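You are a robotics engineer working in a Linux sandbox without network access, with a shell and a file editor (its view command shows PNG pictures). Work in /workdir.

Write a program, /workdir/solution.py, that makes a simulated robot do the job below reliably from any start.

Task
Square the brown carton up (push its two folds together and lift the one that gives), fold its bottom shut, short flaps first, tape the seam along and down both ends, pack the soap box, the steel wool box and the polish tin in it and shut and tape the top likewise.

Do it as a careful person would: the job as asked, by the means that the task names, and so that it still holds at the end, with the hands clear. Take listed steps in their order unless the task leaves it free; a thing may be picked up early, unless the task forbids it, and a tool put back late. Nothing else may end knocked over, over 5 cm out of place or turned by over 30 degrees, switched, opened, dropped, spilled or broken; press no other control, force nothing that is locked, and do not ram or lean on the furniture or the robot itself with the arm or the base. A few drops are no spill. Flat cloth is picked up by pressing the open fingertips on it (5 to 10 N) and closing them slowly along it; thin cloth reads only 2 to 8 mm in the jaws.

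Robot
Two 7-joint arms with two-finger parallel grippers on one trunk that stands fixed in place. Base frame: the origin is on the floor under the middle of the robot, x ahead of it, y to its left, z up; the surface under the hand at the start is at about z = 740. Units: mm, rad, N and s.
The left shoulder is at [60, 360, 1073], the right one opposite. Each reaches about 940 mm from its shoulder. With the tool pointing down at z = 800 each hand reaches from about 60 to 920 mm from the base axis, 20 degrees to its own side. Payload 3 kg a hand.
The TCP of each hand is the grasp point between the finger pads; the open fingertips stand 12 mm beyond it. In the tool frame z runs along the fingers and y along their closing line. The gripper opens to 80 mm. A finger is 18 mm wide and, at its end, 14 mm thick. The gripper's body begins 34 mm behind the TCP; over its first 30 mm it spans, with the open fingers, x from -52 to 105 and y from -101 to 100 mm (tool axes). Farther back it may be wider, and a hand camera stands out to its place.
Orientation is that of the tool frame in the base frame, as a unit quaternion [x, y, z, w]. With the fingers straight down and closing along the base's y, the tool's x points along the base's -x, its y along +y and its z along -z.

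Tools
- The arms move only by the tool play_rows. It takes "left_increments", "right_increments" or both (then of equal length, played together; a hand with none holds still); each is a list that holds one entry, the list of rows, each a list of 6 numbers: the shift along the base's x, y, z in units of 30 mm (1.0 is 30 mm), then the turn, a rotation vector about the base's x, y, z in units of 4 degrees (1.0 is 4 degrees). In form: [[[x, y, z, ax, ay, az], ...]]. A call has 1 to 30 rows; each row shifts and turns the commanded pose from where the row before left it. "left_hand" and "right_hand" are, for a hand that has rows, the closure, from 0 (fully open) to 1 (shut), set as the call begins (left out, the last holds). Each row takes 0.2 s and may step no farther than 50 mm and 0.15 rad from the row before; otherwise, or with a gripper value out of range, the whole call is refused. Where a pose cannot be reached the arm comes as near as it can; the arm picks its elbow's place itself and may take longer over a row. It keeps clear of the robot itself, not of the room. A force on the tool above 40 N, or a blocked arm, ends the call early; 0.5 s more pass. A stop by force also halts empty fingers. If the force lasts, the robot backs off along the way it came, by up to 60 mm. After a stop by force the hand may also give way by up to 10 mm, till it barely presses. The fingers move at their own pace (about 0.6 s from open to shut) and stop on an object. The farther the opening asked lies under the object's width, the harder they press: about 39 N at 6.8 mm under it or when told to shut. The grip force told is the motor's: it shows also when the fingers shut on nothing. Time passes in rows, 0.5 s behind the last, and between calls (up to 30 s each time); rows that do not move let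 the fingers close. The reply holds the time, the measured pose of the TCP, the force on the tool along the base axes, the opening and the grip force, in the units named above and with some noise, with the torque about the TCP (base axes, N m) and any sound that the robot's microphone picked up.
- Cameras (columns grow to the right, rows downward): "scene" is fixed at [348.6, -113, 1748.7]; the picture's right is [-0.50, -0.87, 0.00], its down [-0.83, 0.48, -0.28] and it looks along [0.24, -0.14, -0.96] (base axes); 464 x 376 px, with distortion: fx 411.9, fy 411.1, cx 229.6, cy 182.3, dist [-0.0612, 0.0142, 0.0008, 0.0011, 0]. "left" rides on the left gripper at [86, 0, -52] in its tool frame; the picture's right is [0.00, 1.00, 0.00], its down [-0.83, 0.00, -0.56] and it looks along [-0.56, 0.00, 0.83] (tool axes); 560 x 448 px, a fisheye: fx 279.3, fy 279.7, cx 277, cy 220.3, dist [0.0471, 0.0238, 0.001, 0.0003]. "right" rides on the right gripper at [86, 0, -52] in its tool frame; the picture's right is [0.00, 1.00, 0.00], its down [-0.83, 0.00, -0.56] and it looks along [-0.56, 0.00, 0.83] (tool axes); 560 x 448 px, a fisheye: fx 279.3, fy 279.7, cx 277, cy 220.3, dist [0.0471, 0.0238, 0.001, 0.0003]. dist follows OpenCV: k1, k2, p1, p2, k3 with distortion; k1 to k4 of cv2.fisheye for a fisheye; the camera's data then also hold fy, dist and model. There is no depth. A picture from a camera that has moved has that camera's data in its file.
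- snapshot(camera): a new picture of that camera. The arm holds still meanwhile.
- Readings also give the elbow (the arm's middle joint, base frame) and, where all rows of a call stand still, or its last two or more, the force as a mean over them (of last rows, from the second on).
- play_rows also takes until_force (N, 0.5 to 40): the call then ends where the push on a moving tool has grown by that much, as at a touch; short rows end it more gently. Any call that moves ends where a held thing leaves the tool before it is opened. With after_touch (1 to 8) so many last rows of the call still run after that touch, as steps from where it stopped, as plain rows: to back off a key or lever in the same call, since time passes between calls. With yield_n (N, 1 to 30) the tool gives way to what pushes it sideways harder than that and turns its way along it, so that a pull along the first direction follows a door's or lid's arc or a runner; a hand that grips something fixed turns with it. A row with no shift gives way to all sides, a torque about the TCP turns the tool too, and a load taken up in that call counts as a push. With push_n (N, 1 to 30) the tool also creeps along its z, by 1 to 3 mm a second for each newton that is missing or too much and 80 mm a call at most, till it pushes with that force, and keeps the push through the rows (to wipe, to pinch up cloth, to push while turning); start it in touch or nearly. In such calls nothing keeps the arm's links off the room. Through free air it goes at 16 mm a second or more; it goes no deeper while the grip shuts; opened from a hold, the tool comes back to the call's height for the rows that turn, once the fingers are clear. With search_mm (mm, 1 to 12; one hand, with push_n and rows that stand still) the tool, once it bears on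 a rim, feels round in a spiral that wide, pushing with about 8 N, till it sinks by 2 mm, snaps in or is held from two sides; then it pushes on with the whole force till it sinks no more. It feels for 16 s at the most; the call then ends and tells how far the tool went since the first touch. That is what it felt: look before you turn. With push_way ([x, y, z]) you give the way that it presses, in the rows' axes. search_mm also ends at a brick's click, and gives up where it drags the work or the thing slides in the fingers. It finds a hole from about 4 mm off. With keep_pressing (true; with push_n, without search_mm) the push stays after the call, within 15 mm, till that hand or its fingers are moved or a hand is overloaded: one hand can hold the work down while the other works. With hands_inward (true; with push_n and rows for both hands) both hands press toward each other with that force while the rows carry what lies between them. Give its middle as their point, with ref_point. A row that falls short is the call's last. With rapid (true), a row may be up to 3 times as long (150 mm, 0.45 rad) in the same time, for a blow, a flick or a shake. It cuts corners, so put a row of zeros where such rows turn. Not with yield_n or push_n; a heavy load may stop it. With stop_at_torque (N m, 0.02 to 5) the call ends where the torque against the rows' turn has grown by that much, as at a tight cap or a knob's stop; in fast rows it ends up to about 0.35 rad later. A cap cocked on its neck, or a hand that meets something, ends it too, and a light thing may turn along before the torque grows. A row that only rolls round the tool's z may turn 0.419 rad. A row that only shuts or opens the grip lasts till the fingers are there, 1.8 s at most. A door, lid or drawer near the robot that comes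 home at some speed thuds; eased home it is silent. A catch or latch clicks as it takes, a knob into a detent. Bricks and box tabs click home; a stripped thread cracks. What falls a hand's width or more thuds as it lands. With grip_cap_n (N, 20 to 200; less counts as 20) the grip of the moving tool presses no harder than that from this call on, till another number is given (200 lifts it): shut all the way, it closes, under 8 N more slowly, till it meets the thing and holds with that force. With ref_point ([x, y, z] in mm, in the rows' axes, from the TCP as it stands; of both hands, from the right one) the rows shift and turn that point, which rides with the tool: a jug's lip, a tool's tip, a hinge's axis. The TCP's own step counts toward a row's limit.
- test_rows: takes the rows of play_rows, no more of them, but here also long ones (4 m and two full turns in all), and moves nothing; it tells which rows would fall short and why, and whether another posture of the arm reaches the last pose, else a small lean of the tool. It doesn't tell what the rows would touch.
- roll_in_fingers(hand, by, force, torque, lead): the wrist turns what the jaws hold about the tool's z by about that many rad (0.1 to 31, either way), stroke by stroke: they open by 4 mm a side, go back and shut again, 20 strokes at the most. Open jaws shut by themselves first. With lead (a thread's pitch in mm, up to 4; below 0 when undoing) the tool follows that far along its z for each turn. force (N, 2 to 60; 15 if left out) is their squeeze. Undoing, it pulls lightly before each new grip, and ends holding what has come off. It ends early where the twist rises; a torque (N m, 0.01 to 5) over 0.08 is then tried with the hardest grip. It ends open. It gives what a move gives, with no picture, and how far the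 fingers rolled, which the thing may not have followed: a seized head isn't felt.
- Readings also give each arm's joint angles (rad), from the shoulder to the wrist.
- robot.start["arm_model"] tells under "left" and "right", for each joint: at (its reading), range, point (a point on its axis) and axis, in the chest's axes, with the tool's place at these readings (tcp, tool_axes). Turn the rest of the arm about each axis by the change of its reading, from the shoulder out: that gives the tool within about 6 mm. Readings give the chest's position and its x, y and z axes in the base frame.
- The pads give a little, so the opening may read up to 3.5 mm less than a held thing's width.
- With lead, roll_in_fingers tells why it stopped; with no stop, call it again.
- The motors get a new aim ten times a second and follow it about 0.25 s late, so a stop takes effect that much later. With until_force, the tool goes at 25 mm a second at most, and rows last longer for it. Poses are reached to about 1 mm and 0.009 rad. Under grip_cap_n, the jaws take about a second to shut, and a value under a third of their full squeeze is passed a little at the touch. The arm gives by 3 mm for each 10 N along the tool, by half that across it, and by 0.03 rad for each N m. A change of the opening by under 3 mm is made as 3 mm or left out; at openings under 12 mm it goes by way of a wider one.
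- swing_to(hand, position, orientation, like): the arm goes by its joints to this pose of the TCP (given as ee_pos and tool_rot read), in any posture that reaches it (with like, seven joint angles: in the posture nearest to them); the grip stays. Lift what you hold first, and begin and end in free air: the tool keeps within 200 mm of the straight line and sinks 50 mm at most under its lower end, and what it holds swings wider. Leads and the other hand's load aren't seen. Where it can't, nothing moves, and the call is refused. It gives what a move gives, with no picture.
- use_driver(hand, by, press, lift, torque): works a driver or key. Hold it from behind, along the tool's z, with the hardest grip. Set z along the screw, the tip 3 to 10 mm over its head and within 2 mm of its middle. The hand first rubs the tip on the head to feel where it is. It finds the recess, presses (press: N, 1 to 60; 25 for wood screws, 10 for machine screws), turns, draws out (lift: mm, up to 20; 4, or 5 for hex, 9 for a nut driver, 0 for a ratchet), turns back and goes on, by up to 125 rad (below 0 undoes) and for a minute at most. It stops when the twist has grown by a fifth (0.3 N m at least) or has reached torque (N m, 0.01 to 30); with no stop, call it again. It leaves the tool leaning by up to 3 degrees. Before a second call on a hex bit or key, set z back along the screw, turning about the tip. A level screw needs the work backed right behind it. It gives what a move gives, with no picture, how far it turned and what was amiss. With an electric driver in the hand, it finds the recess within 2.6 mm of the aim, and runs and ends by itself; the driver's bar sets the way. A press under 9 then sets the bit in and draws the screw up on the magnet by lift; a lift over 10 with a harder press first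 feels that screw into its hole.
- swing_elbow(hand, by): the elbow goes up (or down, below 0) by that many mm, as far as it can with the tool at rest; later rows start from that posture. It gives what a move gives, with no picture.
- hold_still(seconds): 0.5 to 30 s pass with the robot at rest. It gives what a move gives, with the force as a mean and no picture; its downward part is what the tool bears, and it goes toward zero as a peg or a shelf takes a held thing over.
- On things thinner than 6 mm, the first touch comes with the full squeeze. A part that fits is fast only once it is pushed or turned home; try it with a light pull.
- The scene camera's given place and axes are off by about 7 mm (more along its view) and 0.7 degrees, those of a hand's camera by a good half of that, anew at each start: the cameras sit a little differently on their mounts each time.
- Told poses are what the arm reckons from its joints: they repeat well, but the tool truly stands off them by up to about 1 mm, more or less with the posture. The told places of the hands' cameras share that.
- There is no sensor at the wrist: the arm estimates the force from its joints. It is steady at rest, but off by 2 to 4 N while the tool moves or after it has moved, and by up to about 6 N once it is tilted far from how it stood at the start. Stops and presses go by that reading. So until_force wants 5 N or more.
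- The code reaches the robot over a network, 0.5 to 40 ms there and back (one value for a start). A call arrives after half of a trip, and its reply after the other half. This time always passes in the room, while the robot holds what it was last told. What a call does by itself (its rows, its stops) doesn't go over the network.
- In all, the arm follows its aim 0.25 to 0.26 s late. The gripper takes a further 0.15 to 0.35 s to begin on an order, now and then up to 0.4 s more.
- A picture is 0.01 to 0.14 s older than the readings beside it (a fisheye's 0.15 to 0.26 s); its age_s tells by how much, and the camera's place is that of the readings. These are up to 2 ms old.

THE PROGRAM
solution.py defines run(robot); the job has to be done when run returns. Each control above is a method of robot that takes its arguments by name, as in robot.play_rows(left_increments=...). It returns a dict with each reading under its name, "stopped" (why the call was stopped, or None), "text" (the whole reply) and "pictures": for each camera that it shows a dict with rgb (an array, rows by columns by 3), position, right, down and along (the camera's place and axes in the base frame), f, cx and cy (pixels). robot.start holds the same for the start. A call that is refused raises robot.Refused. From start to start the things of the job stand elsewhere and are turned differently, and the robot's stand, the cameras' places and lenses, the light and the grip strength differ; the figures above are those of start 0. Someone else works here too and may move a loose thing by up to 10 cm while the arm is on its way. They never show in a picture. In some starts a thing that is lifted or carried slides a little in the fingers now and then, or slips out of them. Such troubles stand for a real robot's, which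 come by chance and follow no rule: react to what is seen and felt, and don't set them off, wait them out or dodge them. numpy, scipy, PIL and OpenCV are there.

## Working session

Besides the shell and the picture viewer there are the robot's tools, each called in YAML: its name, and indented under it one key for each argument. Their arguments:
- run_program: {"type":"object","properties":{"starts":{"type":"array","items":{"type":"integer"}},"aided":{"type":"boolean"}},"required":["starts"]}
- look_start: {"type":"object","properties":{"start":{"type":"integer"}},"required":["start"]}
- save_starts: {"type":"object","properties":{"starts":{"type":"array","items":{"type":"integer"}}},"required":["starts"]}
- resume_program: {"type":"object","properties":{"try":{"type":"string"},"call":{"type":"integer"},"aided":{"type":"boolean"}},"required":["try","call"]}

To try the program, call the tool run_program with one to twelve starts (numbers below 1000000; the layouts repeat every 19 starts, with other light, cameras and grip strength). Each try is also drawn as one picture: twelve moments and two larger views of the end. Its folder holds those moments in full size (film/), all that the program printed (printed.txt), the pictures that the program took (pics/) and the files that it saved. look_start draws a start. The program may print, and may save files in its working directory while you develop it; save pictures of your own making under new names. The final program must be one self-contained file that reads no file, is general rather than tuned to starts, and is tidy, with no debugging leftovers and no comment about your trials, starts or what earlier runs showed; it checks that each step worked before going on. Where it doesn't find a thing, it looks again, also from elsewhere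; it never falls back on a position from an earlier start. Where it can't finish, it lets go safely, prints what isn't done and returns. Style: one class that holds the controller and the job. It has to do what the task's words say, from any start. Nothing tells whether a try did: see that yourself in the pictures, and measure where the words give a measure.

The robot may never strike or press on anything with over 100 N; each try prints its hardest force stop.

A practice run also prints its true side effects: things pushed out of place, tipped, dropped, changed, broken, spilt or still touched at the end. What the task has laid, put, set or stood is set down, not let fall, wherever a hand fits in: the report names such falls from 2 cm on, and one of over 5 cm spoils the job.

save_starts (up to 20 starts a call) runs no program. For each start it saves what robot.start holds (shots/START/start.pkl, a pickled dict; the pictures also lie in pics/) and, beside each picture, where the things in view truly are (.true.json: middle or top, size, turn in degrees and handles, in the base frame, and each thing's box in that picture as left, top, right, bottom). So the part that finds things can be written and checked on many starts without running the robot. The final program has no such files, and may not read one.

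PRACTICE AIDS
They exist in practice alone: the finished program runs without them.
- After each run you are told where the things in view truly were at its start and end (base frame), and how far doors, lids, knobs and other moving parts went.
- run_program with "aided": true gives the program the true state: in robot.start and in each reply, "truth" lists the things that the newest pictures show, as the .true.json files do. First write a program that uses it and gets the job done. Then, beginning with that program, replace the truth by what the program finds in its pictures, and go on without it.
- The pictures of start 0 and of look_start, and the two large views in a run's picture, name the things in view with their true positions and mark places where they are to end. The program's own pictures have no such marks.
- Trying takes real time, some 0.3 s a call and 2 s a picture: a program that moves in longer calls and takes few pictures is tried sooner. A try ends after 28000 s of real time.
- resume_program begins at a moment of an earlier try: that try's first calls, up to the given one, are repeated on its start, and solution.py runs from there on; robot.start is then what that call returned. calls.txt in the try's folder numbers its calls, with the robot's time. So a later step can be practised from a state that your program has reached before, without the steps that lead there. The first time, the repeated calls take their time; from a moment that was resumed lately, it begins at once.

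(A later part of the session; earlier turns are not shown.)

```bash
cd /workdir; ./chk 071
```

```text
# runs/071_start67
TROUBLE the polish tin is not in the fingers
   note: left hand out of reach, approached as far as the arm can: row 1
   note: right hand out of reach, approached as far as the arm can: row 1
== step 99 DONE t=794
# runs/071_start68
TROUBLE the soap box is not in the fingers
   note: left hand out of reach, approached as far as the arm can: row 1
   note: right hand out of reach, approached as far as the arm can: row 1
== step 99 DONE t=797
# runs/071_start69
== step 99 DONE t=766
# runs/071_start70
TROUBLE stopped in row 12 (right hand): the held thing left the tool; the commanded pose is now the measured one
   note: right hand out of reach, approached as far as the arm can: row 1
   gun [ 494.7 -518.8  766.6] [94. 34.  2.] true [635.0, -453.0, 769.0] [[552.0, -499.0, 769.0]] 19.0 0
   gun [ 443.4 -341.1  766.6] [94. 33.  3.] true [581.0, -275.0, 769.0] [[498.0, -322.0, 769.0]] 19.0 0
TROUBLE stopped in row 13 (right hand): the held thing left the tool; the commanded pose is now the measured one
   note: right hand out of reach, approached as far as the arm can: row 1
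   gun [ 405.1 -371.2  767.3] [92. 39.  3.] true [539.0, -297.0, 769.0] [[459.0, -348.0, 769.0]] 22.0 0
== step 99 DONE t=876
# runs/071_start71
== step 99 DONE t=780
# runs/071_start72
TROUBLE stopped in row 13 (right hand): the held thing left the tool; the commanded pose is now the measured one
   note: right hand out of reach, approached as far as the arm can: row 1
   gun [ 476.3 -609.2  758.9] [97. 22.  5.] true [621.0, -562.0, 769.0] [[531.0, -593.0, 769.0]] 9.0 0
   gun [ 436.1 -327.2  767.5] [98. 18.  1.] true [579.0, -283.0, 769.0] [[491.0, -318.0, 769.0]] 11.0 0
TROUBLE stopped in row 20 (right hand): the held thing left the tool; the commanded pose is now the measured one
   note: right hand out of reach, approached as far as the arm can: row 1
   gun [ 469.3 -409.5  733.8] [85. 42. 33.] true [595.0, -334.0, 769.0] [[512.0, -381.0, 769.0]] 19.0 0
TROUBLE stopped in row 23 (right hand): the held thing left the tool; the commanded pose is now the measured one
   note: right hand out of reach, approached as far as the arm can: row 1
   gun [ 522.8 -540.4  776. ] [62. 79.  5.] true [611.0, -415.0, 769.0] [[563.0, -497.0, 769.0]] 49.0 0
TROUBLE stopped in row 8 (right hand): the held thing left the tool; the commanded pose is now the measured one
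   note: right hand out of reach, approached as far as the arm can: row 1
TROUBLE stopped in row 8 (right hand): the held thing left the tool; the commanded pose is now the measured one
   note: left hand out of reach, approached as far as the arm can: row 1
   note: right hand out of reach, approached as far as the arm can: row 1
   gun [ 449.9 -572.7  773.8] [55. 83.  5.] true [526.0, -439.0, 769.0] [[486.0, -525.0, 769.0]] 55.0 0
TROUBLE stopped in row 15 (right hand): the held thing left the tool; the commanded pose is now the measured one
   note: right hand out of reach, approached as far as the arm can: row 1
   gun [ 503.6 -647.3  741.3] [87. 46. 15.] true [633.0, -560.0, 769.0] [[548.0, -602.0, 769.0]] 16.0 0
   gun [ 436.9 -327.4  765.6] [95. 30.  2.] true [574.0, -266.0, 769.0] [[489.0, -309.0, 769.0]] 16.0 0
# runs/071_start73
== step 99 DONE t=761
# runs/071_start74
TROUBLE stopped in row 8 (left hand): the held thing left the tool; the commanded pose is now the measured one
   note: left hand out of reach, approached as far as the arm can: row 1
   note: right hand out of reach, approached as far as the arm can: row 1
   fallen polish tin [460.6 256.5 740. ] 15.0 [460.0, 256.0, 756.0] 0
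== step 99 DONE t=805
# runs/071_start75
== step 99 DONE t=774
# runs/071_start84
== step 99 DONE t=753
```

```bash
cd /workdir; ls; cat parts; cat mk.sh; ./chk 071_start72 130 70 | tail -40
```

```text
__pycache__
cam.py
chk
cs.py
dev
ed.py
ev.py
g.py
gf.py
gl.py
gw.py
ikcmp.py
jl.py
kin.py
lay.py
legs.py
lg
ll
ll.py
ls.py
m1.py
m2.py
mk.sh
mock.py
off.py
offp.py
old
parts
pc.py
pics
pk.py
pq.py
pt.py
pv.py
pw.py
rol.py
rs
runs
sc2.py
scan.py
sd.py
sf.py
shots
sl.py
solution.py
start0
sv.py
t.py
t1.py
t10.py
t11.py
t12.py
t13.py
t14.py
t15.py
t2.py
t3.py
t4.py
t5.py
t6.py
t7.py
t8.py
t9.py
tab.py
tg.py
tl.py
tr.py
v
a_head b_motion c_see d_job
#!/bin/bash
cd /workdir; rm -f solution.py; for f in "$@"; do cat dev/$f.py >> solution.py; done; python3 -m py_compile solution.py
# runs/071_start72
TROUBLE stopped in row 13 (right hand): the held thing left the tool; the commanded pose is now the measured one
   note: right hand out of reach, approached as far as the arm can: row 1
   gun [ 476.3 -609.2  758.9] [97. 22.  5.] true [621.0, -562.0, 769.0] [[531.0, -593.0, 769.0]] 9.0 0
   gun [ 436.1 -327.2  767.5] [98. 18.  1.] true [579.0, -283.0, 769.0] [[491.0, -318.0, 769.0]] 11.0 0
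TROUBLE stopped in row 20 (right hand): the held thing left the tool; the commanded pose is now the measured one
   note: right hand out of reach, approached as far as the arm can: row 1
   gun [ 469.3 -409.5  733.8] [85. 42. 33.] true [595.0, -334.0, 769.0] [[512.0, -381.0, 769.0]] 19.0 0
TROUBLE stopped in row 23 (right hand): the held thing left the tool; the commanded pose is now the measured one
   note: right hand out of reach, approached as far as the arm can: row 1
   gun [ 522.8 -540.4  776. ] [62. 79.  5.] true [611.0, -415.0, 769.0] [[563.0, -497.0, 769.0]] 49.0 0
TROUBLE stopped in row 8 (right hand): the held thing left the tool; the commanded pose is now the measured one
   note: right hand out of reach, approached as far as the arm can: row 1
TROUBLE stopped in row 8 (right hand): the held thing left the tool; the commanded pose is now the measured one
   note: left hand out of reach, approached as far as the arm can: row 1
   note: right hand out of reach, approached as far as the arm can: row 1
   gun [ 449.9 -572.7  773.8] [55. 83.  5.] true [526.0, -439.0, 769.0] [[486.0, -525.0, 769.0]] 55.0 0
TROUBLE stopped in row 15 (right hand): the held thing left the tool; the commanded pose is now the measured one
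   note: right hand out of reach, approached as far as the arm can: row 1
   gun [ 503.6 -647.3  741.3] [87. 46. 15.] true [633.0, -560.0, 769.0] [[548.0, -602.0, 769.0]] 16.0 0
   gun [ 436.9 -327.4  765.6] [95. 30.  2.] true [574.0, -266.0, 769.0] [[489.0, -309.0, 769.0]] 16.0 0
== step 99 DONE t=1068
```

```bash
cd /workdir; cat dev/a_head.py dev/b_motion.py
```

```text
"""Sets up a flat carton, tapes its bottom, packs three goods in it and tapes its top.

Lengths are in mm and angles in degrees. A pose is a pair (position, rotation matrix) in the base
frame. On the carton, `along` is the way of its long walls and `across` points to the left of that.
"""
import itertools
from collections import namedtuple
from contextlib import suppress

import cv2
import numpy as np
from scipy.optimize import least_squares, minimize
from scipy.spatial.transform import Rotation


def unit(v):
    return np.asarray(v, float) / np.linalg.norm(v)


def sin(deg):
    return np.sin(np.radians(deg))


def cos(deg):
    return np.cos(np.radians(deg))


def wrap(deg, period=360.0):
    return (deg + period / 2) % period - period / 2


def heading(deg):
    return np.array([cos(deg), sin(deg), 0.0])


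def bearing(v):
    return np.degrees(np.arctan2(v[..., 1], v[..., 0]))


def turn(axis, deg):
    return Rotation.from_rotvec(unit(axis) * np.radians(deg)).as_matrix()


def ring(radius, height=0.0):
    return np.array([radius * heading(deg) + height * Z for deg in range(0, 360, 10)])


def corners(half, height):
    return np.array(list(itertools.product((-1, 1), repeat=3))) * half + height * Z


def area(points):
    return cv2.contourArea(cv2.convexHull(points[:, :2].astype(np.float32)))


def crossing(lines):
    """The point nearest to all these lines, each given by two of its points."""
    squares = [np.eye(3) - np.outer(unit(b - a), unit(b - a)) for a, b in lines]
    return np.linalg.solve(sum(squares), sum(square @ a for square, (a, _) in zip(squares, lines)))


def lattice(xs, ys, z):
    return np.stack(np.meshgrid(xs, ys, [z], indexing='ij'), -1)[:, :, 0].astype(float)


def tool(z, x):
    """The tool's rotation with the fingers along z and the camera on the side of x."""
    z = unit(z)
    x = unit(x - z * np.dot(x, z))
    return np.column_stack([x, np.cross(z, x), z])


def placed(point, rot, offset=(0, 0, 0)):
    """The pose that brings the fingertips' middle, or the tool's point at `offset` from it, to `point`."""
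    return point - rot @ (TIP * Z + offset), rot


def shifted(pose, by):
    return pose[0] + by, pose[1]


X, Y, Z = np.eye(3)
TABLE = 740.0
TRIES = 4

# The robot: the side of each hand, how far the fingertips stand beyond the TCP, the arms' best
# posture, and the place and turn of the carton at which both arms get all round it.
HANDS = {'left': 1, 'right': -1}
TIP = 12.0
DOWN = tool(-Z, -X)
ELBOW_UP = [0.55, -0.3, 0.0, 2.45, 0.0, 0.97, -0.2]
HANDY_SPOT, HANDY_YAW = np.array([512.0, 10.0, TABLE]), 15.0
LEAN = 25.0

# The carton: half its inner length and width, its board, the heights of its walls and flaps.
HALF_L, HALF_W, BOARD = 110.0, 75.0, 3.5
LONG_WALL, SHORT_WALL, FLAP = 101.0, 94.0, 76.0
HALF_TUBE = LONG_WALL / 2 + FLAP
STANCES = {'lying': turn(X, 90), 'bottom up': np.eye(3), 'on end': turn(Y, 90), 'upright': np.eye(3)}

# Its walls are `skew` off square; `flaps` are the bends of the far, near, left and right flap in work.
Carton = namedtuple('Carton', 'centre yaw stance skew flaps')
FLAT, OPEN, SHUT = 88.0, (0, 0, 0, 0), (90, 90, 90, 90)
SET = 0.585  # the share of a bend that a flap keeps

# The tape gun lying on its side, from under the middle of its roll; x runs from handle to nose.
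GUN_PARTS = 'tape roll', 'gun handle'
GUN_HANDLE = np.array([-126.5, -24.0, 29.0])
GUN_GRIP = np.array([-72.5, -24.5, 29.0])
GUN_NOSE = np.array([114.0, -24.5, 0.0])
ROLLER_IN_HAND = DOWN.T @ ([103.5, -58.0, 28.0] - GUN_GRIP)
HANDLE, ROLLER, TAIL_TO_ROLL = 22.0, 12.0, 190.0
GUN_READY = 20, 45, 76, -140  # where it is turned upright beside the carton: along, up, slope, across

GOODS = {'soap box': (90.0, 50.0, 34.0), 'steel wool box': (100.0, 52.0, 40.0), 'polish tin': (56.0, 56.0, 32.0)}

# Colours as seen against the table: hue, its tolerance, least and greatest saturation.
BROWN, BROWN_OR_TAPE, TAPE = (-53, 14, 0.24, 0.55), (-56, 18, 0.2, 1.1), (-62, 11, 0.2, 3)
YELLOW, BLUE, RED = (-82, 10, 0.6, 3), (132, 30, 0.3, 3), (-9, 17, 0.5, 3)
GREY, METAL = (0, 181, -1, 0.14), (0, 181, -1, 0.28)

# What is found by its colour: the colour, and points that span the part which has it.
LOOKS = {
    'flat carton': (BROWN, corners((HALF_L + HALF_W, HALF_TUBE, 5), 6)),
    'soap box': (YELLOW, corners((45, 25, 17), 17)),
    'steel wool box': (BLUE, corners((50, 26, 20), 20)),
    'polish tin': (RED, ring(25, 32)),
    'tape roll': (RED, ring(38, 53)),
    'gun handle': (RED, corners((65, 9, 12), 29)),
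}

BORDER = np.array([(1, 0, 1), (0, 0, 1), (-1, 0, 1), (-1, 0, 0), (-1, 0, -1), (0, 0, -1), (1, 0, -1), (1, 0, 0)])
ACROSS = np.arange(-14, 15)
FAIR_MATCH, CLEAR_MATCH = 1.2, 1.45


class Trouble(Exception):
    """A step did not work."""


class Packer:
    """The controller and the job."""

    def __init__(self, robot):
        self.robot = robot
        self.readings = dict(robot.start)
        self.aim = {hand: self.pose(hand) for hand in HANDS}
        self.mounts = {camera: np.zeros(6) for camera in (*HANDS, 'scene')}
        self.spot = self.flat_spot = HANDY_SPOT
        self.edge = self.rightmost = self.carton = self.gun_home = None
        self.places = {}
        self.aside = {}
        self.held = {}
        self.packed = set()
        self.knocks = 0

    # ---------------------------------------------------------------- moving

    def pose(self, hand):
        return (np.array(self.readings[hand + '_ee_pos'], float),
                Rotation.from_quat(self.readings[hand + '_tool_rot']).as_matrix())

    def width(self, hand):
        return self.readings[hand + '_width']

    def call(self, control, aim, **arguments):
        """Runs a control that should bring the hands to `aim`."""
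        try:
            self.readings.update(control(**arguments))
        except self.robot.Refused as refusal:
            raise Trouble(refusal) from None
        if self.readings['stopped'] or 'out of reach' in self.readings['text']:
            self.aim = {hand: self.pose(hand) for hand in HANDS}
            self.knocks += any(words in self.readings['text'] for words in ('passed its limit', 'blocked'))
            raise Trouble(self.readings['stopped'] or 'a pose was out of reach')
        self.aim.update(aim)

    def play(self, path, grip=None, guard=None):
        """Plays one station a row. Both hands always get rows, so that a resting one keeps its push."""
        for first in range(0, len(path), 30):
            stations = [self.aim, *path[first:first + 30]]
            arguments = {hand + '_hand': float(np.clip(1 - width / 80, 0, 1)) for hand, width in (grip or {}).items()}
            if guard:
                arguments['until_force'] = guard
            for hand in HANDS:
                poses = [station[hand] for station in stations]
                arguments[hand + '_increments'] = [[
                    np.r_[(p1 - p0) / 30, Rotation.from_matrix(r1 @ r0.T).as_rotvec(degrees=True) / 4].tolist()
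                    for (p0, r0), (p1, r1) in zip(poses, poses[1:])]]
            self.call(self.robot.play_rows, stations[-1], **arguments)

    def move(self, *stations, step=45, twist=8.0, rest=1, grip=None, guard=None):
        """Goes through stations ({hand: pose}) at `step` mm and `twist` degrees a row at most.

        `grip` gives new openings. With `guard` it goes slowly, and a touch of that many N is a Trouble.
        """
        path, now = [], dict(self.aim)
        for station in stations:
            legs = {hand: (p - now[hand][0], Rotation.from_matrix(r @ now[hand][1].T).as_rotvec())
                    for hand, (p, r) in {**now, **station}.items()}
            rows = int(max(max(np.linalg.norm(d) / step, np.degrees(np.linalg.norm(w)) / twist)
                           for d, w in legs.values())) + 1
            path += [{hand: (now[hand][0] + d * t, Rotation.from_rotvec(w * t).as_matrix() @ now[hand][1])
                      for hand, (d, w) in legs.items()} for t in np.arange(1, rows + 1) / rows]
            now.update(station)
        self.play(path + [now] * rest, grip, guard)

    def by(self, **shifts):
        """The station that lies at these shifts from the hands' present aims."""
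        return {hand: shifted(self.aim[hand], shift) for hand, shift in shifts.items()}

    def grip(self, hand, width):
        self.move(rest=5, grip={hand: width})

    def wait(self, seconds):
        self.move(rest=5 * seconds)

    def settle(self, hand):
        """Brings the arm back to its elbow-up posture, from which it drifts while it works."""
        position, rot = self.aim[hand]
        self.call(self.robot.swing_to, {}, hand=hand, position=position.tolist(),
                  orientation=Rotation.from_matrix(rot).as_quat().tolist(), like=ELBOW_UP)

    def lookout(self, hand, height, aside=140, inward=40, ahead=-85):
        """A pose from which this hand's camera looks down on the work from the robot's side."""
        return self.spot + [ahead, aside * HANDS[hand], height], turn(Z, -inward * HANDS[hand]) @ DOWN

    def stand_by(self, height, hands=HANDS, **view):
        self.move({hand: self.lookout(hand, height, **view) for hand in hands}, grip={hand: 80 for hand in hands})
        for hand in hands:
            self.settle(hand)
```

```bash
cd /workdir; cat dev/d_job.py
```

```text
    @property
    def along(self):
        return heading(self.carton.yaw)

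    @property
    def across(self):
        return heading(self.carton.yaw + 90)

    @property
    def rim(self):
        """The height of the creases of the long flaps in work."""
        return LONG_WALL + (BOARD / 2 if self.carton.stance == 'upright' else FLAP)

    def at(self, along, across, up):
        return self.carton.centre + along * self.along + across * self.across + up * Z

    def is_at(self, spot, yaw, tolerance):
        return np.linalg.norm(self.carton.centre - spot) < tolerance and abs(self.carton.yaw - yaw) < tolerance / 3

    # ---------------------------------------------------------------- taking and setting down

    def take(self, hand, name, parts, grasp, width, hover):
        """Hovers till the thing's parts are seen where grasp() expects them, then grips and lifts it."""
        for _ in range(TRIES):
            self.move({hand: shifted(grasp(), 190 * Z)}, {hand: shifted(grasp(), hover)}, grip={hand: 80})
            for part in parts:
                self.find(part, hand)
            if np.linalg.norm(grasp()[0] + hover - self.aim[hand][0]) < 15:
                break
        else:
            raise Trouble(f'the {name} is not seen from close by')
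        self.move({hand: shifted(grasp(), 65 * Z)}, grip={hand: width + 24}, step=30)
        self.move({hand: grasp()}, step=5, guard=10)
        self.clasp(hand, name, width)
        for part in parts:
            del self.places[part]

    def clasp(self, hand, name, width, opening=0):
        self.grip(hand, opening)
        if not 0.55 * width < self.width(hand) < width + 4:
            raise Trouble(f'the {name} is not in the fingers')
        self.held[hand] = name, self.aim[hand]

    def set_down(self, hand, *stations, slack=20):
        """Lowers what the hand holds through these stations, or till it stands on something, and lets go."""
        with suppress(Trouble):
            self.move(*stations, step=5, guard=12)
        self.grip(hand, self.width(hand) + slack)
        del self.held[hand]
        self.move(self.by(**{hand: 40 * Z}), step=14, rest=0)

    def put_back(self, hand):
        """Sets what the hand holds down where it came from."""
        name, grasp = self.held[hand]
        low, high = self.gun_way(self.gun_home) if name == 'tape gun' else ([grasp], [shifted(grasp, up * Z) for up in (50, 220)])
        nearest = np.argmin([np.linalg.norm(position - self.aim[hand][0]) for position, _ in high])
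        self.move(*[{hand: pose} for pose in high[nearest::-1]], step=25, twist=6)
        self.set_down(hand, *[{hand: pose} for pose in low[::-1]], slack=26)
        self.move(self.by(**{hand: 130 * Z - 30 * X}))
        if name == 'tape gun':
            position, rot = self.gun_home
            for part, offset in zip(GUN_PARTS, (0, GUN_HANDLE * [1, 1, 0])):
                self.places[part] = position + rot @ DOWN.T @ (offset - GUN_GRIP), 0

    def pick(self, name, lean=0):
        """Lifts a good with the left hand, whose fingers lean by `lean` toward the camera's side."""
        length, width, height = GOODS[name]

        def grasp():
            centre, yaw = self.places[name]
            easy = 140 + wrap(bearing(self.aim['left'][1][:, 0]) - 140) / 10
            side = heading(140 if length == width else easy + wrap(yaw - easy, 180))
            off_middle = 10 if lean and length > width else 0
            return placed(centre + (height - 15) * Z + off_middle * side, tool(side * sin(lean) - Z * cos(lean), side))

        if name not in self.places:
            self.find_fallen(name)
        self.take('left', name, [name], grasp, width, 80 * Z)
        if self.width('left') < (width + height) / 2:
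            self.lay_flat(height, width)
            raise Trouble(f'the {name} stood on its side')
        self.move(self.by(left=80 * Z), step=25, rest=0)

    def lay_flat(self, width, height):
        """Grips the good between the fingers by its very top and tilts it till it sinks onto its broad side."""
        position, rot = self.aim['left']
        side = unit(rot[:, 0] * [1, 1, 0])
        foot = np.r_[position[:2], TABLE] + np.cross(side, Z) * width / 2
        top = np.r_[position[:2], TABLE + height - 8] - foot
        upright, *tilting = [{'left': placed(foot + tilt @ top, tilt @ tool(-Z, side))} for tilt in (turn(side, 9 * k) for k in range(6))]
        self.grip('left', width + 12)
        self.move(upright, step=10)
        self.grip('left', 0)
        self.set_down('left', *tilting, slack=46)

    def put_aside(self, name):
        self.pick(name)
        down = placed(self.aside[name] + (GOODS[name][2] - 14) * Z, DOWN)
        self.move({'left': shifted(down, 80 * Z)}, {'left': shifted(down, 50 * Z)})
        self.set_down('left', {'left': down})
        self.move(self.by(left=90 * Z))
        self.places[name] = self.aside[name], 0.0
        self.find(name, 'left')

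    def in_the_way(self):
        """The goods that are not yet aside, the leftmost first, so that none is carried over another."""
        place = {name: self.places[name][0] if name in self.places else 1000 * Y for name in GOODS}
        return sorted((name for name in GOODS if np.linalg.norm(place[name] - self.aside[name]) > 30), key=lambda name: -place[name][1])

    def clear_table(self):
        for name in self.in_the_way():
            self.attempt(self.put_aside, name)
        if self.in_the_way():
            raise Trouble('a good is still in the way')

    # ---------------------------------------------------------------- setting the carton up

    def slide_flat(self):
        """Presses on the flat carton with both hands and slides it to where there is room."""
        def press(up):
            return {'left': placed(self.at(-135, 0, 8 + up), tool(-Z, -self.along)),
                    'right': placed(self.at(115, 0, 12.5 + up), tool(-Z, self.along))}

        self.stand_by(350, aside=230, inward=10, ahead=-60)
        self.find('flat carton', 'right')
        centre, yaw = self.places['flat carton']
        self.carton = Carton(centre, wrap(yaw + 90, 180) - 90, 'lying', FLAT, OPEN)
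        self.move(press(130), press(45), grip={'left': 70, 'right': 70})
        self.move(press(6), step=5, guard=10)
        self.move(press(-3), step=2)
        self.carton = self.carton._replace(centre=self.flat_spot, yaw=-90.0)
        self.move(press(-3), step=12, twist=2)
        self.move(press(50), step=15, rest=0)
        self.stand_by(280)
        self.locate()
        if not self.is_at(self.flat_spot, -90, 20):
            raise Trouble('the flat carton did not slide along')
        self.calibrate()
        self.stand_by(280)

    def at_folds(self, angle, gap=0.0, up=0.0):
        """Both hands' fingertips against the folds of the lying carton, its short walls raised by `angle`."""
        angles, *columns = zip((12, -6, 0, 6, 0), (20, -6, 0, 4, 0), (30, -1, 0, 3, 0), (50, -1, 0, 3, 0), (60, 0, 0, 3, 1),
                               (90, 7.5, 30, 3, 1), (101, 16, 30, 3, 2), (112, 38, 30, 1, 3), (120, 38, 30, 0, 0.5))
        back, lean, push, down = (np.interp(angle, angles, column) for column in columns)
        middle = self.at(-HALF_W * sin(self.carton.skew), 0, up)
        left = middle - (HALF_L + back + gap) * self.along + (18 * sin(lean) + 2.2) * Z
        right = middle + (HALF_L + 2 * HALF_W * cos(angle) - push + gap) * self.along + (4 + 2 * HALF_W * sin(angle) - down) * Z
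        return {'left': placed(left, tool(self.along * sin(lean) - Z * cos(lean), -self.along), -9 * X),
                'right': placed(right, tool(-self.along * sin(15) - Z * cos(15), self.along), -9 * X)}

    def square_up(self):
        """Pushes the folds together, lifts the one that gives and bends the walls on, so that they keep square."""
        def right(*angles, gap=0.0, up=0.0):
            return [{'right': self.at_folds(angle, gap, up)['right']} for angle in angles]

        first = max(2, 90 - self.carton.skew)
        self.move(self.at_folds(first, 60, 190), self.at_folds(first, 16, 40), grip={'left': 45, 'right': 45})
        self.move(self.at_folds(first, 16, 4), step=5, guard=10)
        self.move(self.at_folds(first, 16), *[self.at_folds(first + more) for more in (0, 3, 6, 10)], step=2.5)
        self.move(*[self.at_folds(angle) for angle in range(20, 91, 10) if angle > first + 10], step=8)
        self.move(self.at_folds(101), self.at_folds(112), step=6)
        self.move(self.by(left=90 * Z - 120 * self.along), step=25, rest=0)
        self.move(*right(120, 128, 135), step=6)
        self.wait(12)
        self.move(*right(125, 115, 105, 95, gap=2, up=5), *right(90, gap=13, up=11), step=8, rest=0)
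        self.move(self.by(left=120 * Z, right=50 * Z + 20 * self.along), step=30, rest=0)
        self.stand_by(330)
        self.locate(centre=self.at(-HALF_W * sin(self.carton.skew), 0, 0), skew=0.0)
        if abs(self.carton.skew) > 7:
            raise Trouble('the carton is not square')

    def quarter_turn(self, inward, half, heights, hold=(0, 0), start=45, shift=np.zeros(3)):
        """Squeezes the carton between the two walls `half` from its middle and rolls its top away from the robot.

        The left hand pushes along `inward`. The middle is at `heights` before and after, the fingers touch
        at `hold` (away, up) from it, and the hands begin turned by `start`. It ends shifted by `shift`.
        """
        middle = self.at(0, 0, heights[0])
        way = turn(inward, start) @ -Z

        def squeeze(gap, part=0.0, up=0.0):
            station, rolled = {}, turn(inward, -90 * part)
            moved = self.at(0, 0, heights[0] * cos(90 * part) + heights[1] * sin(90 * part) + up) + shift * part
            for hand, side in HANDS.items():
                touch = middle + hold[0] * np.cross(Z, inward) + hold[1] * Z - side * inward * (half + gap)
                p, rot = placed(touch, tool(side * inward * cos(24) + way * sin(24), -way), 9 * X)
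                station[hand] = moved + rolled @ (p - middle), rolled @ rot
            return station

        self.move(squeeze(55, up=170), squeeze(12), grip={'left': 64, 'right': 64}, step=25, rest=0)
        self.move(squeeze(-3.5), step=4)
        self.move(*[squeeze(-3.5, part, 12) for part in np.linspace(0, 1, 16)], step=14, rest=0)
        self.move(squeeze(-3.5, 1, 1), step=4)
        self.move(squeeze(12, 1, 1), step=5, rest=0)
        self.move(squeeze(60, 1, 160), rest=0)
        self.stand_by(370)

    def stand_bottom_up(self):
        self.quarter_turn(self.along, HALF_L + BOARD, (HALF_W + BOARD, HALF_TUBE), (0, 8), 35, self.spot - self.carton.centre)
        self.locate(centre=self.spot, yaw=self.carton.yaw + 180, stance='bottom up')

    def bring_to_spot(self, offset=0):
        """Pinches the left long flap and carries the open carton, just over the table, to the work spot."""
        def pinch(out, up=0.0):
            way = Z * cos(self.carton.flaps[2]) - self.across * sin(self.carton.flaps[2])
            return {'left': (self.at(0, HALF_W + BOARD / 2, self.rim + up) + (FLAP - 18 + out) * way, tool(-way, self.along))}

        for _ in range(2):
            if self.is_at(self.spot + offset, HANDY_YAW, 15) or self.carton.flaps[2] > 60:
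                return
            lift = 14 if self.carton.flaps[2] > -20 else 2
            self.move({**pinch(45, 20), 'right': self.lookout('right', 370, 310)}, pinch(45), grip={'left': 40})
            self.move(pinch(0), step=5, guard=10)
            self.grip('left', 0)
            self.move(pinch(0, lift), step=7, rest=0)
            self.carton = self.carton._replace(centre=self.spot + offset, yaw=HANDY_YAW)
            self.move(pinch(0, lift), step=15, twist=5)
            self.move(pinch(0), step=5)
            self.grip('left', 40)
            self.move(pinch(70), step=25, rest=0)
            self.stand_by(self.rim + 193)
            self.locate()

    def turn_upright(self):
        end = HALF_L + BOARD
        if self.carton.stance == 'bottom up':
            self.quarter_turn(-self.across, HALF_W + BOARD, (HALF_TUBE, end))
            self.locate(stance='on end')
            self.spot = self.spot - 14 * X  # behind the low carton the hands need more room
        self.quarter_turn(-self.across, HALF_W + BOARD, (end, (LONG_WALL + BOARD) / 2), (-12, 0), 62, self.spot - self.carton.centre)
        self.locate(centre=self.spot, stance='upright', flaps=OPEN)

    # ---------------------------------------------------------------- the flaps

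    def fold_short_flaps(self):
        """Bends both short flaps far into the carton and holds them, so that they spring back about level."""
        opening, lean, deepest = dict.fromkeys(HANDS, 80), dict.fromkeys(HANDS, 14), 147
        if self.carton.stance == 'upright':
            opening['left'], lean['left'] = 54, 0  # so the hand takes less room behind the low carton
            deepest = 134  # the goods are in the way

        def press(angle, gap=0.0, up=0.0):
            station = {}
            radius = np.interp(angle, [0, 90], [58, 40])
            for hand, side in HANDS.items():
                inward, tilt = -side * self.along, np.interp(angle, [0, 40], [0, lean[hand]])
                rot = tool(inward * sin(tilt) - Z * cos(tilt), np.cross(inward, Z))
                spread = inward * cos(tilt) + Z * sin(tilt)
                way, outer = inward * sin(angle) + Z * cos(angle), Z * sin(angle) - inward * cos(angle)
                finger = max(0, -14 * spread @ outer, 20 - 0.35 * (angle + tilt))
                crease = self.at(side * (HALF_L + BOARD / 2), 0, self.rim - BOARD + up)
                station[hand] = placed(crease + radius * way + (BOARD / 2 + gap + finger) * outer - opening[hand] / 2 * spread, rot)
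            return station

        self.bring_to_spot()
        first = min(*self.carton.flaps[:2], 40)
        self.move(press(first, 6, 40), grip=opening, step=35)
        self.move(press(first, 6), step=5, guard=10)
        self.move(*[press(angle) for angle in np.linspace(first, deepest, 22)])
        self.wait(12)
        self.move(*[press(angle) for angle in np.linspace(deepest, 60, 9)], press(35, 5, 45), rest=0)
        self.stand_by(self.rim + 193)
        self.locate(flaps=(SET * deepest, SET * deepest, *self.carton.flaps[2:]))
        if min(self.carton.flaps[:2]) < SET * deepest - 5.5:
            raise Trouble('a short flap sprang back up')

    def on_long_flaps(self, angle, radius, gap, face, steep):
        """Both hands' fingertips on the long flaps' outer (face = 1) or inner (face = -1) sides."""
        station = {}
        for hand, side in HANDS.items():
            inward = -side * self.across
            rot = tool(inward * cos(steep) - Z * sin(steep), -inward)
            normal = face * (Z * sin(angle) - inward * cos(angle))
            touch = self.at(0, side * (HALF_W + BOARD / 2), self.rim) + radius * (inward * sin(angle) + Z * cos(angle))
            station[hand] = placed(touch + normal * (BOARD / 2 + gap + 9 * abs(rot[:, 0] @ normal)), rot)
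< truncated lines 277-394 >
...'right': pose} for pose in arc], step=10)
        self.set_down('right', {})

    def recover_gun(self):
        """Gets a gun that fell to lie as it should: clear of the carton, its nose ahead and its red core up."""
        lying = False
        for _ in range(TRIES):
            pictures = []
            for ahead, aside, lean in ((150, 350, 0), (150, 180, 0), (-50, 180, 20), (-50, 350, 20)):
                self.move({'right': (self.spot + [ahead, -aside, 370], turn(Y, lean) @ DOWN)}, grip={'right': 80})
                self.settle('right')
                pictures += self.look('right')
            carton, match = self.measure(pictures[1:], self.carton._replace(flaps=SHUT))
            if match > FAIR_MATCH:  # the gun may have pushed it
                self.carton = carton._replace(flaps=self.carton.flaps)
            tail, way = self.sight_gun(pictures)
            middle, roll = tail + 120 * way, tail + TAIL_TO_ROLL * way
            core = self.sight('tape roll', pictures, (*roll[:2], TABLE), (150, 150))
            if (middle - self.carton.centre) @ self.across > -200 or min(tail[1], middle[1]) < self.rightmost:
                self.drag_gun(roll, [self.edge + 170, self.spot[1] - 310, middle[2]] - middle)
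            elif core and -100 < bearing(way) < 60:
                self.places.update({'tape roll': core, 'gun handle': (np.r_[(tail + 65 * way)[:2], TABLE], 0)})
                return
            elif core or lying and abs(way[2]) < 0.4:
                self.lay_gun(tail, way, turn_over=not core)
            else:
                self.tip_gun(roll, way)
                lying = True
            self.move(self.by(right=200 * Z), {'right': self.lookout('right', 370, 350, 60, 150)})
        raise Trouble('the tape gun does not lie right')

    def lift_gun(self):
        """Takes the gun and brings it beside the carton. Returns how its handle showed in the fingers at first."""
        def grasp():
            roll, handle = (self.places[part][0] for part in GUN_PARTS)
            lie = turn(Z, bearing(handle - roll) - bearing(GUN_HANDLE))
            if (roll + lie @ GUN_GRIP)[1] < self.rightmost - 5:
                del self.places['tape roll']
                raise Trouble('the tape gun lies too near the wall')
            return roll + lie @ GUN_GRIP, lie @ DOWN

        if not all(part in self.places for part in GUN_PARTS):
            self.recover_gun()
        self.take('right', 'tape gun', GUN_PARTS, grasp, HANDLE, 170 * Z - 30 * X)
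        self.gun_home = self.gun_home or self.aim['right']
        handle = self.handle_in_fingers()
        tipping, (lifted, *carrying, _) = self.gun_way(self.aim['right'])
        self.move(*[{'right': pose} for pose in (*tipping, lifted)], step=8, rest=0)
        self.move(*[{'right': pose} for pose in carrying], step=22, twist=6, rest=0)
        return handle

    def take_gun(self):
        handle = self.lift_gun()
        self.roll(GUN_READY, step=22, twist=6)
        if (handle ^ self.handle_in_fingers()).sum() > 0.21 * handle.sum():
            raise Trouble('the tape gun slid in the fingers')

    def stow_gun(self):
        if 'right' not in self.held and 'tape roll' not in self.places:
            self.lift_gun()
        if 'right' in self.held:
            self.put_back('right')
            self.find('tape roll', 'right')

    def roll(self, *points, step=6, twist=4.5, **options):
        """Leads the gun's roller through points (along, up, slope). Returns by how much (along, up) it ends off its aim."""
        self.move(*[{'right': self.gun_at(*point)} for point in points], step=step, twist=twist, **options)
        if abs(self.width('right') - HANDLE) > 3:
            raise Trouble('the tape gun twisted in the fingers')
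        reached, aimed = (p + rot @ ROLLER_IN_HAND for p, rot in (self.pose('right'), self.aim['right']))
        return np.array([self.along, Z]) @ (reached - aimed)

    def feel(self, along, up, slope, push):
        """Pushes the roller into a face by the vector `push` and returns the point at which it just touches."""
        aim, free = np.array([along, up]) + push, self.roll()
        for _ in range(5):
            given = self.roll((*aim, slope), step=2.5, rest=3) - free
            if -given @ unit(push) > 0.5 * np.linalg.norm(push) or self.width('right') > HANDLE + 0.8:  # the arm or the grip gives
                return aim + given
            aim += 0.5 * np.array(push)
        raise Trouble('the roller did not meet the carton')

    def tape(self):
        """Rolls the tape up the far wall, along the seam and down the near wall, and cuts it there."""
        end = HALF_L + BOARD + ROLLER
        self.move(self.holding(-48, 0, 26, 60, 6), step=3, rest=0)
        self.roll((95, 45, 76), (end + 10, 30, 76), step=25)
        self.roll((end + 10, -20, 76), (end + 5, -47, 76), step=5, guard=10)
        self.carton = self.carton._replace(centre=self.at(self.feel(end, -47, 76, (-7.0, 0))[0] + 1 - end, 0, 0))
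        self.roll((end - 9, -47, 77), rest=3)
        self.roll((end - 10, -30, 74), (end - 10, -12, 68), step=4, rest=0)
        self.roll((end - 5, -2, 68), (end - 1, 6, 70), (end - 9, 17, 74), (98, 19, 76), step=4, rest=0)
        top = self.feel(98, ROLLER - 1, 76, (0, -3.0))[1]
        self.roll((97, top - 2.5, 76), (60, top - 2.7, 72), step=5)
        self.move(self.by(left=16 * Z), self.holding(0, 54, 0, 46, -10), step=12, rest=0)
        self.move(self.holding(0, 54, 0, 46, 7), step=3)
        self.roll((-30, top - 3.3, 58), (-104, top - 4.7, 43), step=10)
        self.roll((-108, top + 5, 45), (-end - 3, top + 5, 50), (-end - 12, 2, 50), (-end - 10, -21, 42), rest=0)
        near = self.feel(-end, -23, 30, (3.5, 0))[0]
        self.roll((near + 4, -27, 30), (near + 4.5, -47, 30), step=4, rest=2)
        for slope in (50, 53, 56, 59):
            self.roll((near + 4, -47, slope))
            if 'snap' in self.readings['text']:
                break
        self.roll((-end - 25, -40, slope), step=10, rest=0)
        self.roll((-end - 25, 50, 70), step=25, rest=0)
        self.move(self.by(left=20 * Z), step=10, rest=0)
        self.move({**self.by(left=110 * Z + 110 * self.across), 'right': self.gun_at(*GUN_READY)}, step=25, rest=0)

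    def tape_contrast(self, picture, along, up):
        """How much the tape's track differs there from the board on both its sides; 0 if it is hidden."""
        bands = np.array([[self.at(along, middle + across, self.rim + BOARD / 2 + up) for across in range(-8, 9)]
                          for middle in (0, -42, 42)])
        track, *sides = np.median(self.tint_at(picture, bands), 1)
        return np.linalg.norm(sides - track, axis=1).min() * self.visible(picture, bands, self.boards(self.carton._replace(skew=0))).all()

    def inspect_tape(self):
        """Looks at the seam and at both ends: the tape must show all along its way."""
        pictures = self.look()
        for side in (1, -1):
            inward = -self.across * cos(35) - side * self.along * sin(35)
            view = placed(self.at(210 * side, 115, self.rim + 115), tool(inward * cos(80) - Z * sin(80), -inward), (86, 0, -64))
            self.move({'left': view, 'right': self.lookout('right', 330, 310)})
            pictures += self.look('left')
        for side, (along, up) in itertools.product((1, -1), ((114, -34), (114, -22), (114, -10), *((k, 1) for k in range(5, 110, 19)))):
            if max(self.tape_contrast(picture, side * along, up) for picture in pictures) < 0.04:
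                raise Trouble('the tape has a gap')

    def seal(self):
        self.fold_long_flaps()
        self.attempt(self.take_gun, hands=['right'])
        try:
            self.tape()
        except Trouble:
            self.back_off(['right'])  # the left hand still holds the carton against the tape's pull
            raise
        with suppress(Trouble):  # the seam holds even if the gun doesn't get back
            self.attempt(self.stow_gun, hands=['right'])
        self.stand_by(self.rim + 193)
        self.locate(flaps=SHUT)
        self.inspect_tape()
        self.stand_by(self.rim + 193)

    # ---------------------------------------------------------------- packing

    def inside(self, up, end=0):
        """The left hand in the carton. Tilted, its fingers reach toward the far (1) or near (-1) end."""
        tilt = np.interp(end, [-1, 0, 1], [-18, 0, 11])
        rot = turn(self.across, -tilt) @ tool(self.across * sin(LEAN) - Z * cos(LEAN), self.across)
        return {'left': placed(self.at(1.33 * tilt, 21, BOARD + up), rot)}

    def look_inside(self, name):
        """How far along the carton a good lies in it, or None."""
        length, width, height = GOODS[name]
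        self.move({**self.inside(225), 'right': self.lookout('right', 300, 330)}, step=30)
        cells = lattice(np.arange(-HALF_L, HALF_L), np.arange(-HALF_W, HALF_W), height + 2 * BOARD)
        picture, = self.look('left')
        covered = cells[self.coloured(self.tint_at(picture, self.carton.centre + cells @ turn(Z, self.carton.yaw).T), LOOKS[name][0])]
        if len(covered) > length * width / 5:
            return np.median(covered[:, 0])
        found = name == 'polish tin' and self.sight_rim(picture, self.at(0, 0, 2 * BOARD), (100, 100))
        return (found[0] - self.carton.centre) @ self.along if found else None

    def fetch(self, name):
        """Brings a good over the carton's middle. For one that fell right beside it, the carton makes room."""
        if name not in self.places:
            self.find_fallen(name)
        if HALF_W < (self.places[name][0] - self.carton.centre) @ self.across < 235:
            self.bring_to_spot(-110 * Y)
            self.put_aside(name)
            self.stand_by(self.rim + 193)
            self.bring_to_spot()
        self.pick(name, LEAN)
        self.move({'left': shifted(self.inside(215)['left'], 185 * self.across)}, self.inside(215), self.inside(130))

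    def pack(self, name, end):
        """Sets a good on the carton's floor: in the middle (end = 0), or slid to an end by opening the fingers."""
        def on_floor(toward, up=0):
            return self.inside(height - 12 + up + np.interp(toward, [-1, 0, 1], [7, 0, 4.5]), toward)

        _, width, height = GOODS[name]
        self.bring_to_spot()
        along = self.look_inside(name)
        if along is None:
            self.fetch(name)
        elif along * end < 12 * abs(end) or name not in self.packed and abs(along) < 40:
            self.packed.add(name)
            toward = np.interp(along, [-24, 0, 15], [-1, 0, 1])
            self.move(self.inside(130), grip={'left': width + 13})
            self.move(on_floor(toward, 25), on_floor(toward), step=5, guard=15)
            self.clasp('left', name, width)
        if 'left' in self.held:
            self.move(on_floor(end, 20), step=5, guard=15)
            self.set_down('left', on_floor(end), slack=18 if end else 9)
            self.packed.add(name)
        if end:
            self.move(self.inside(65), self.inside(57, -end), grip={'left': 0}, step=10, twist=5)
            self.move(self.inside(height - 2, -end), step=5, guard=15, rest=0)
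            self.move(self.inside(22, end / 2), step=6, twist=4)
            self.grip('left', 35)
            self.grip('left', 76)
            self.move(self.inside(32), grip={'left': 55}, step=4)
        self.move(self.inside(225), step=30, rest=0)
        self.stand_by(self.rim + 193)
        self.locate()
        along = self.look_inside(name)
        self.stand_by(self.rim + 193)
        if along is None or along * end < 68 * abs(end):
            raise Trouble(f'the {name} is not in its place in the carton')

    # ---------------------------------------------------------------- the job

    def back_off(self, hands):
        """Brings these hands clear; what they hold goes back to where they took it."""
        with suppress(Trouble):
            self.wait(1)
        for hand in hands:
            if hand in self.held and self.width(hand) < 15:
                del self.held[hand]
        with suppress(Trouble):
            self.move(rest=5, grip={hand: self.width(hand) + 20 for hand in hands if hand not in self.held})
        with suppress(Trouble):
            self.move(self.by(**{hand: 25 * Z - 10 * self.aim[hand][1][:, 2] for hand in hands}), step=8, rest=0)
        for hand in hands:
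            with suppress(self.robot.Refused):
                self.robot.swing_elbow(hand=hand, by=200)
        with suppress(Trouble):
            self.move(self.by(**{hand: max(0, TABLE + 330 - self.aim[hand][0][2]) * Z for hand in hands}), step=20)
        for hand in hands:
            if hand in self.held:
                with suppress(Trouble):
                    self.move(self.by(**{hand: 120 * Z}), step=20)
                    self.put_back(hand)
        with suppress(Trouble):
            self.stand_by(370, [hand for hand in hands if hand not in self.held], aside=140 if self.carton and len(hands) > 1 else 310)

    def attempt(self, step, *arguments, hands=HANDS):
        """Does a step. After a trouble it brings the hands clear, looks at the carton and tries again."""
        for tried in range(1, TRIES + 1):
            try:
                return step(*arguments)
            except Trouble:
                self.back_off(hands)
                if tried == TRIES or self.knocks >= TRIES:
                    raise
                if self.carton and hands is HANDS:
                    with suppress(Trouble):
                        self.locate()

    def steps(self):
        return [('looking over the table', self.survey),
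                ('moving the goods out of the way', self.clear_table),
                ('sliding the carton to a free place', self.slide_flat),
                ('squaring the carton up', self.square_up),
                ('standing it bottom up', self.stand_bottom_up),
                ('folding the short bottom flaps', self.fold_short_flaps),
                ('shutting and taping the bottom', self.seal),
                ('putting the tape gun down', self.stow_gun),
                ('turning the carton upright', self.turn_upright),
                ('opening its top wide', self.spread_long_flaps),
                *[(f'packing the {name}', self.pack, name, end) for name, end in zip(GOODS, (-1, 1, 0))],
                ('folding the short top flaps', self.fold_short_flaps),
                ('shutting and taping the top', self.seal),
                ('putting the tape gun back', self.stow_gun)]

    def run(self):
        steps = self.steps()
        for done, (_, *step) in enumerate(steps):
            try:
                self.attempt(*step)
            except Trouble as trouble:
                print(f'Stopped: {trouble}. Not done:', ', '.join(title for title, *_ in steps[done:]) + '.')
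                return
        print('The carton is packed and taped.')
```

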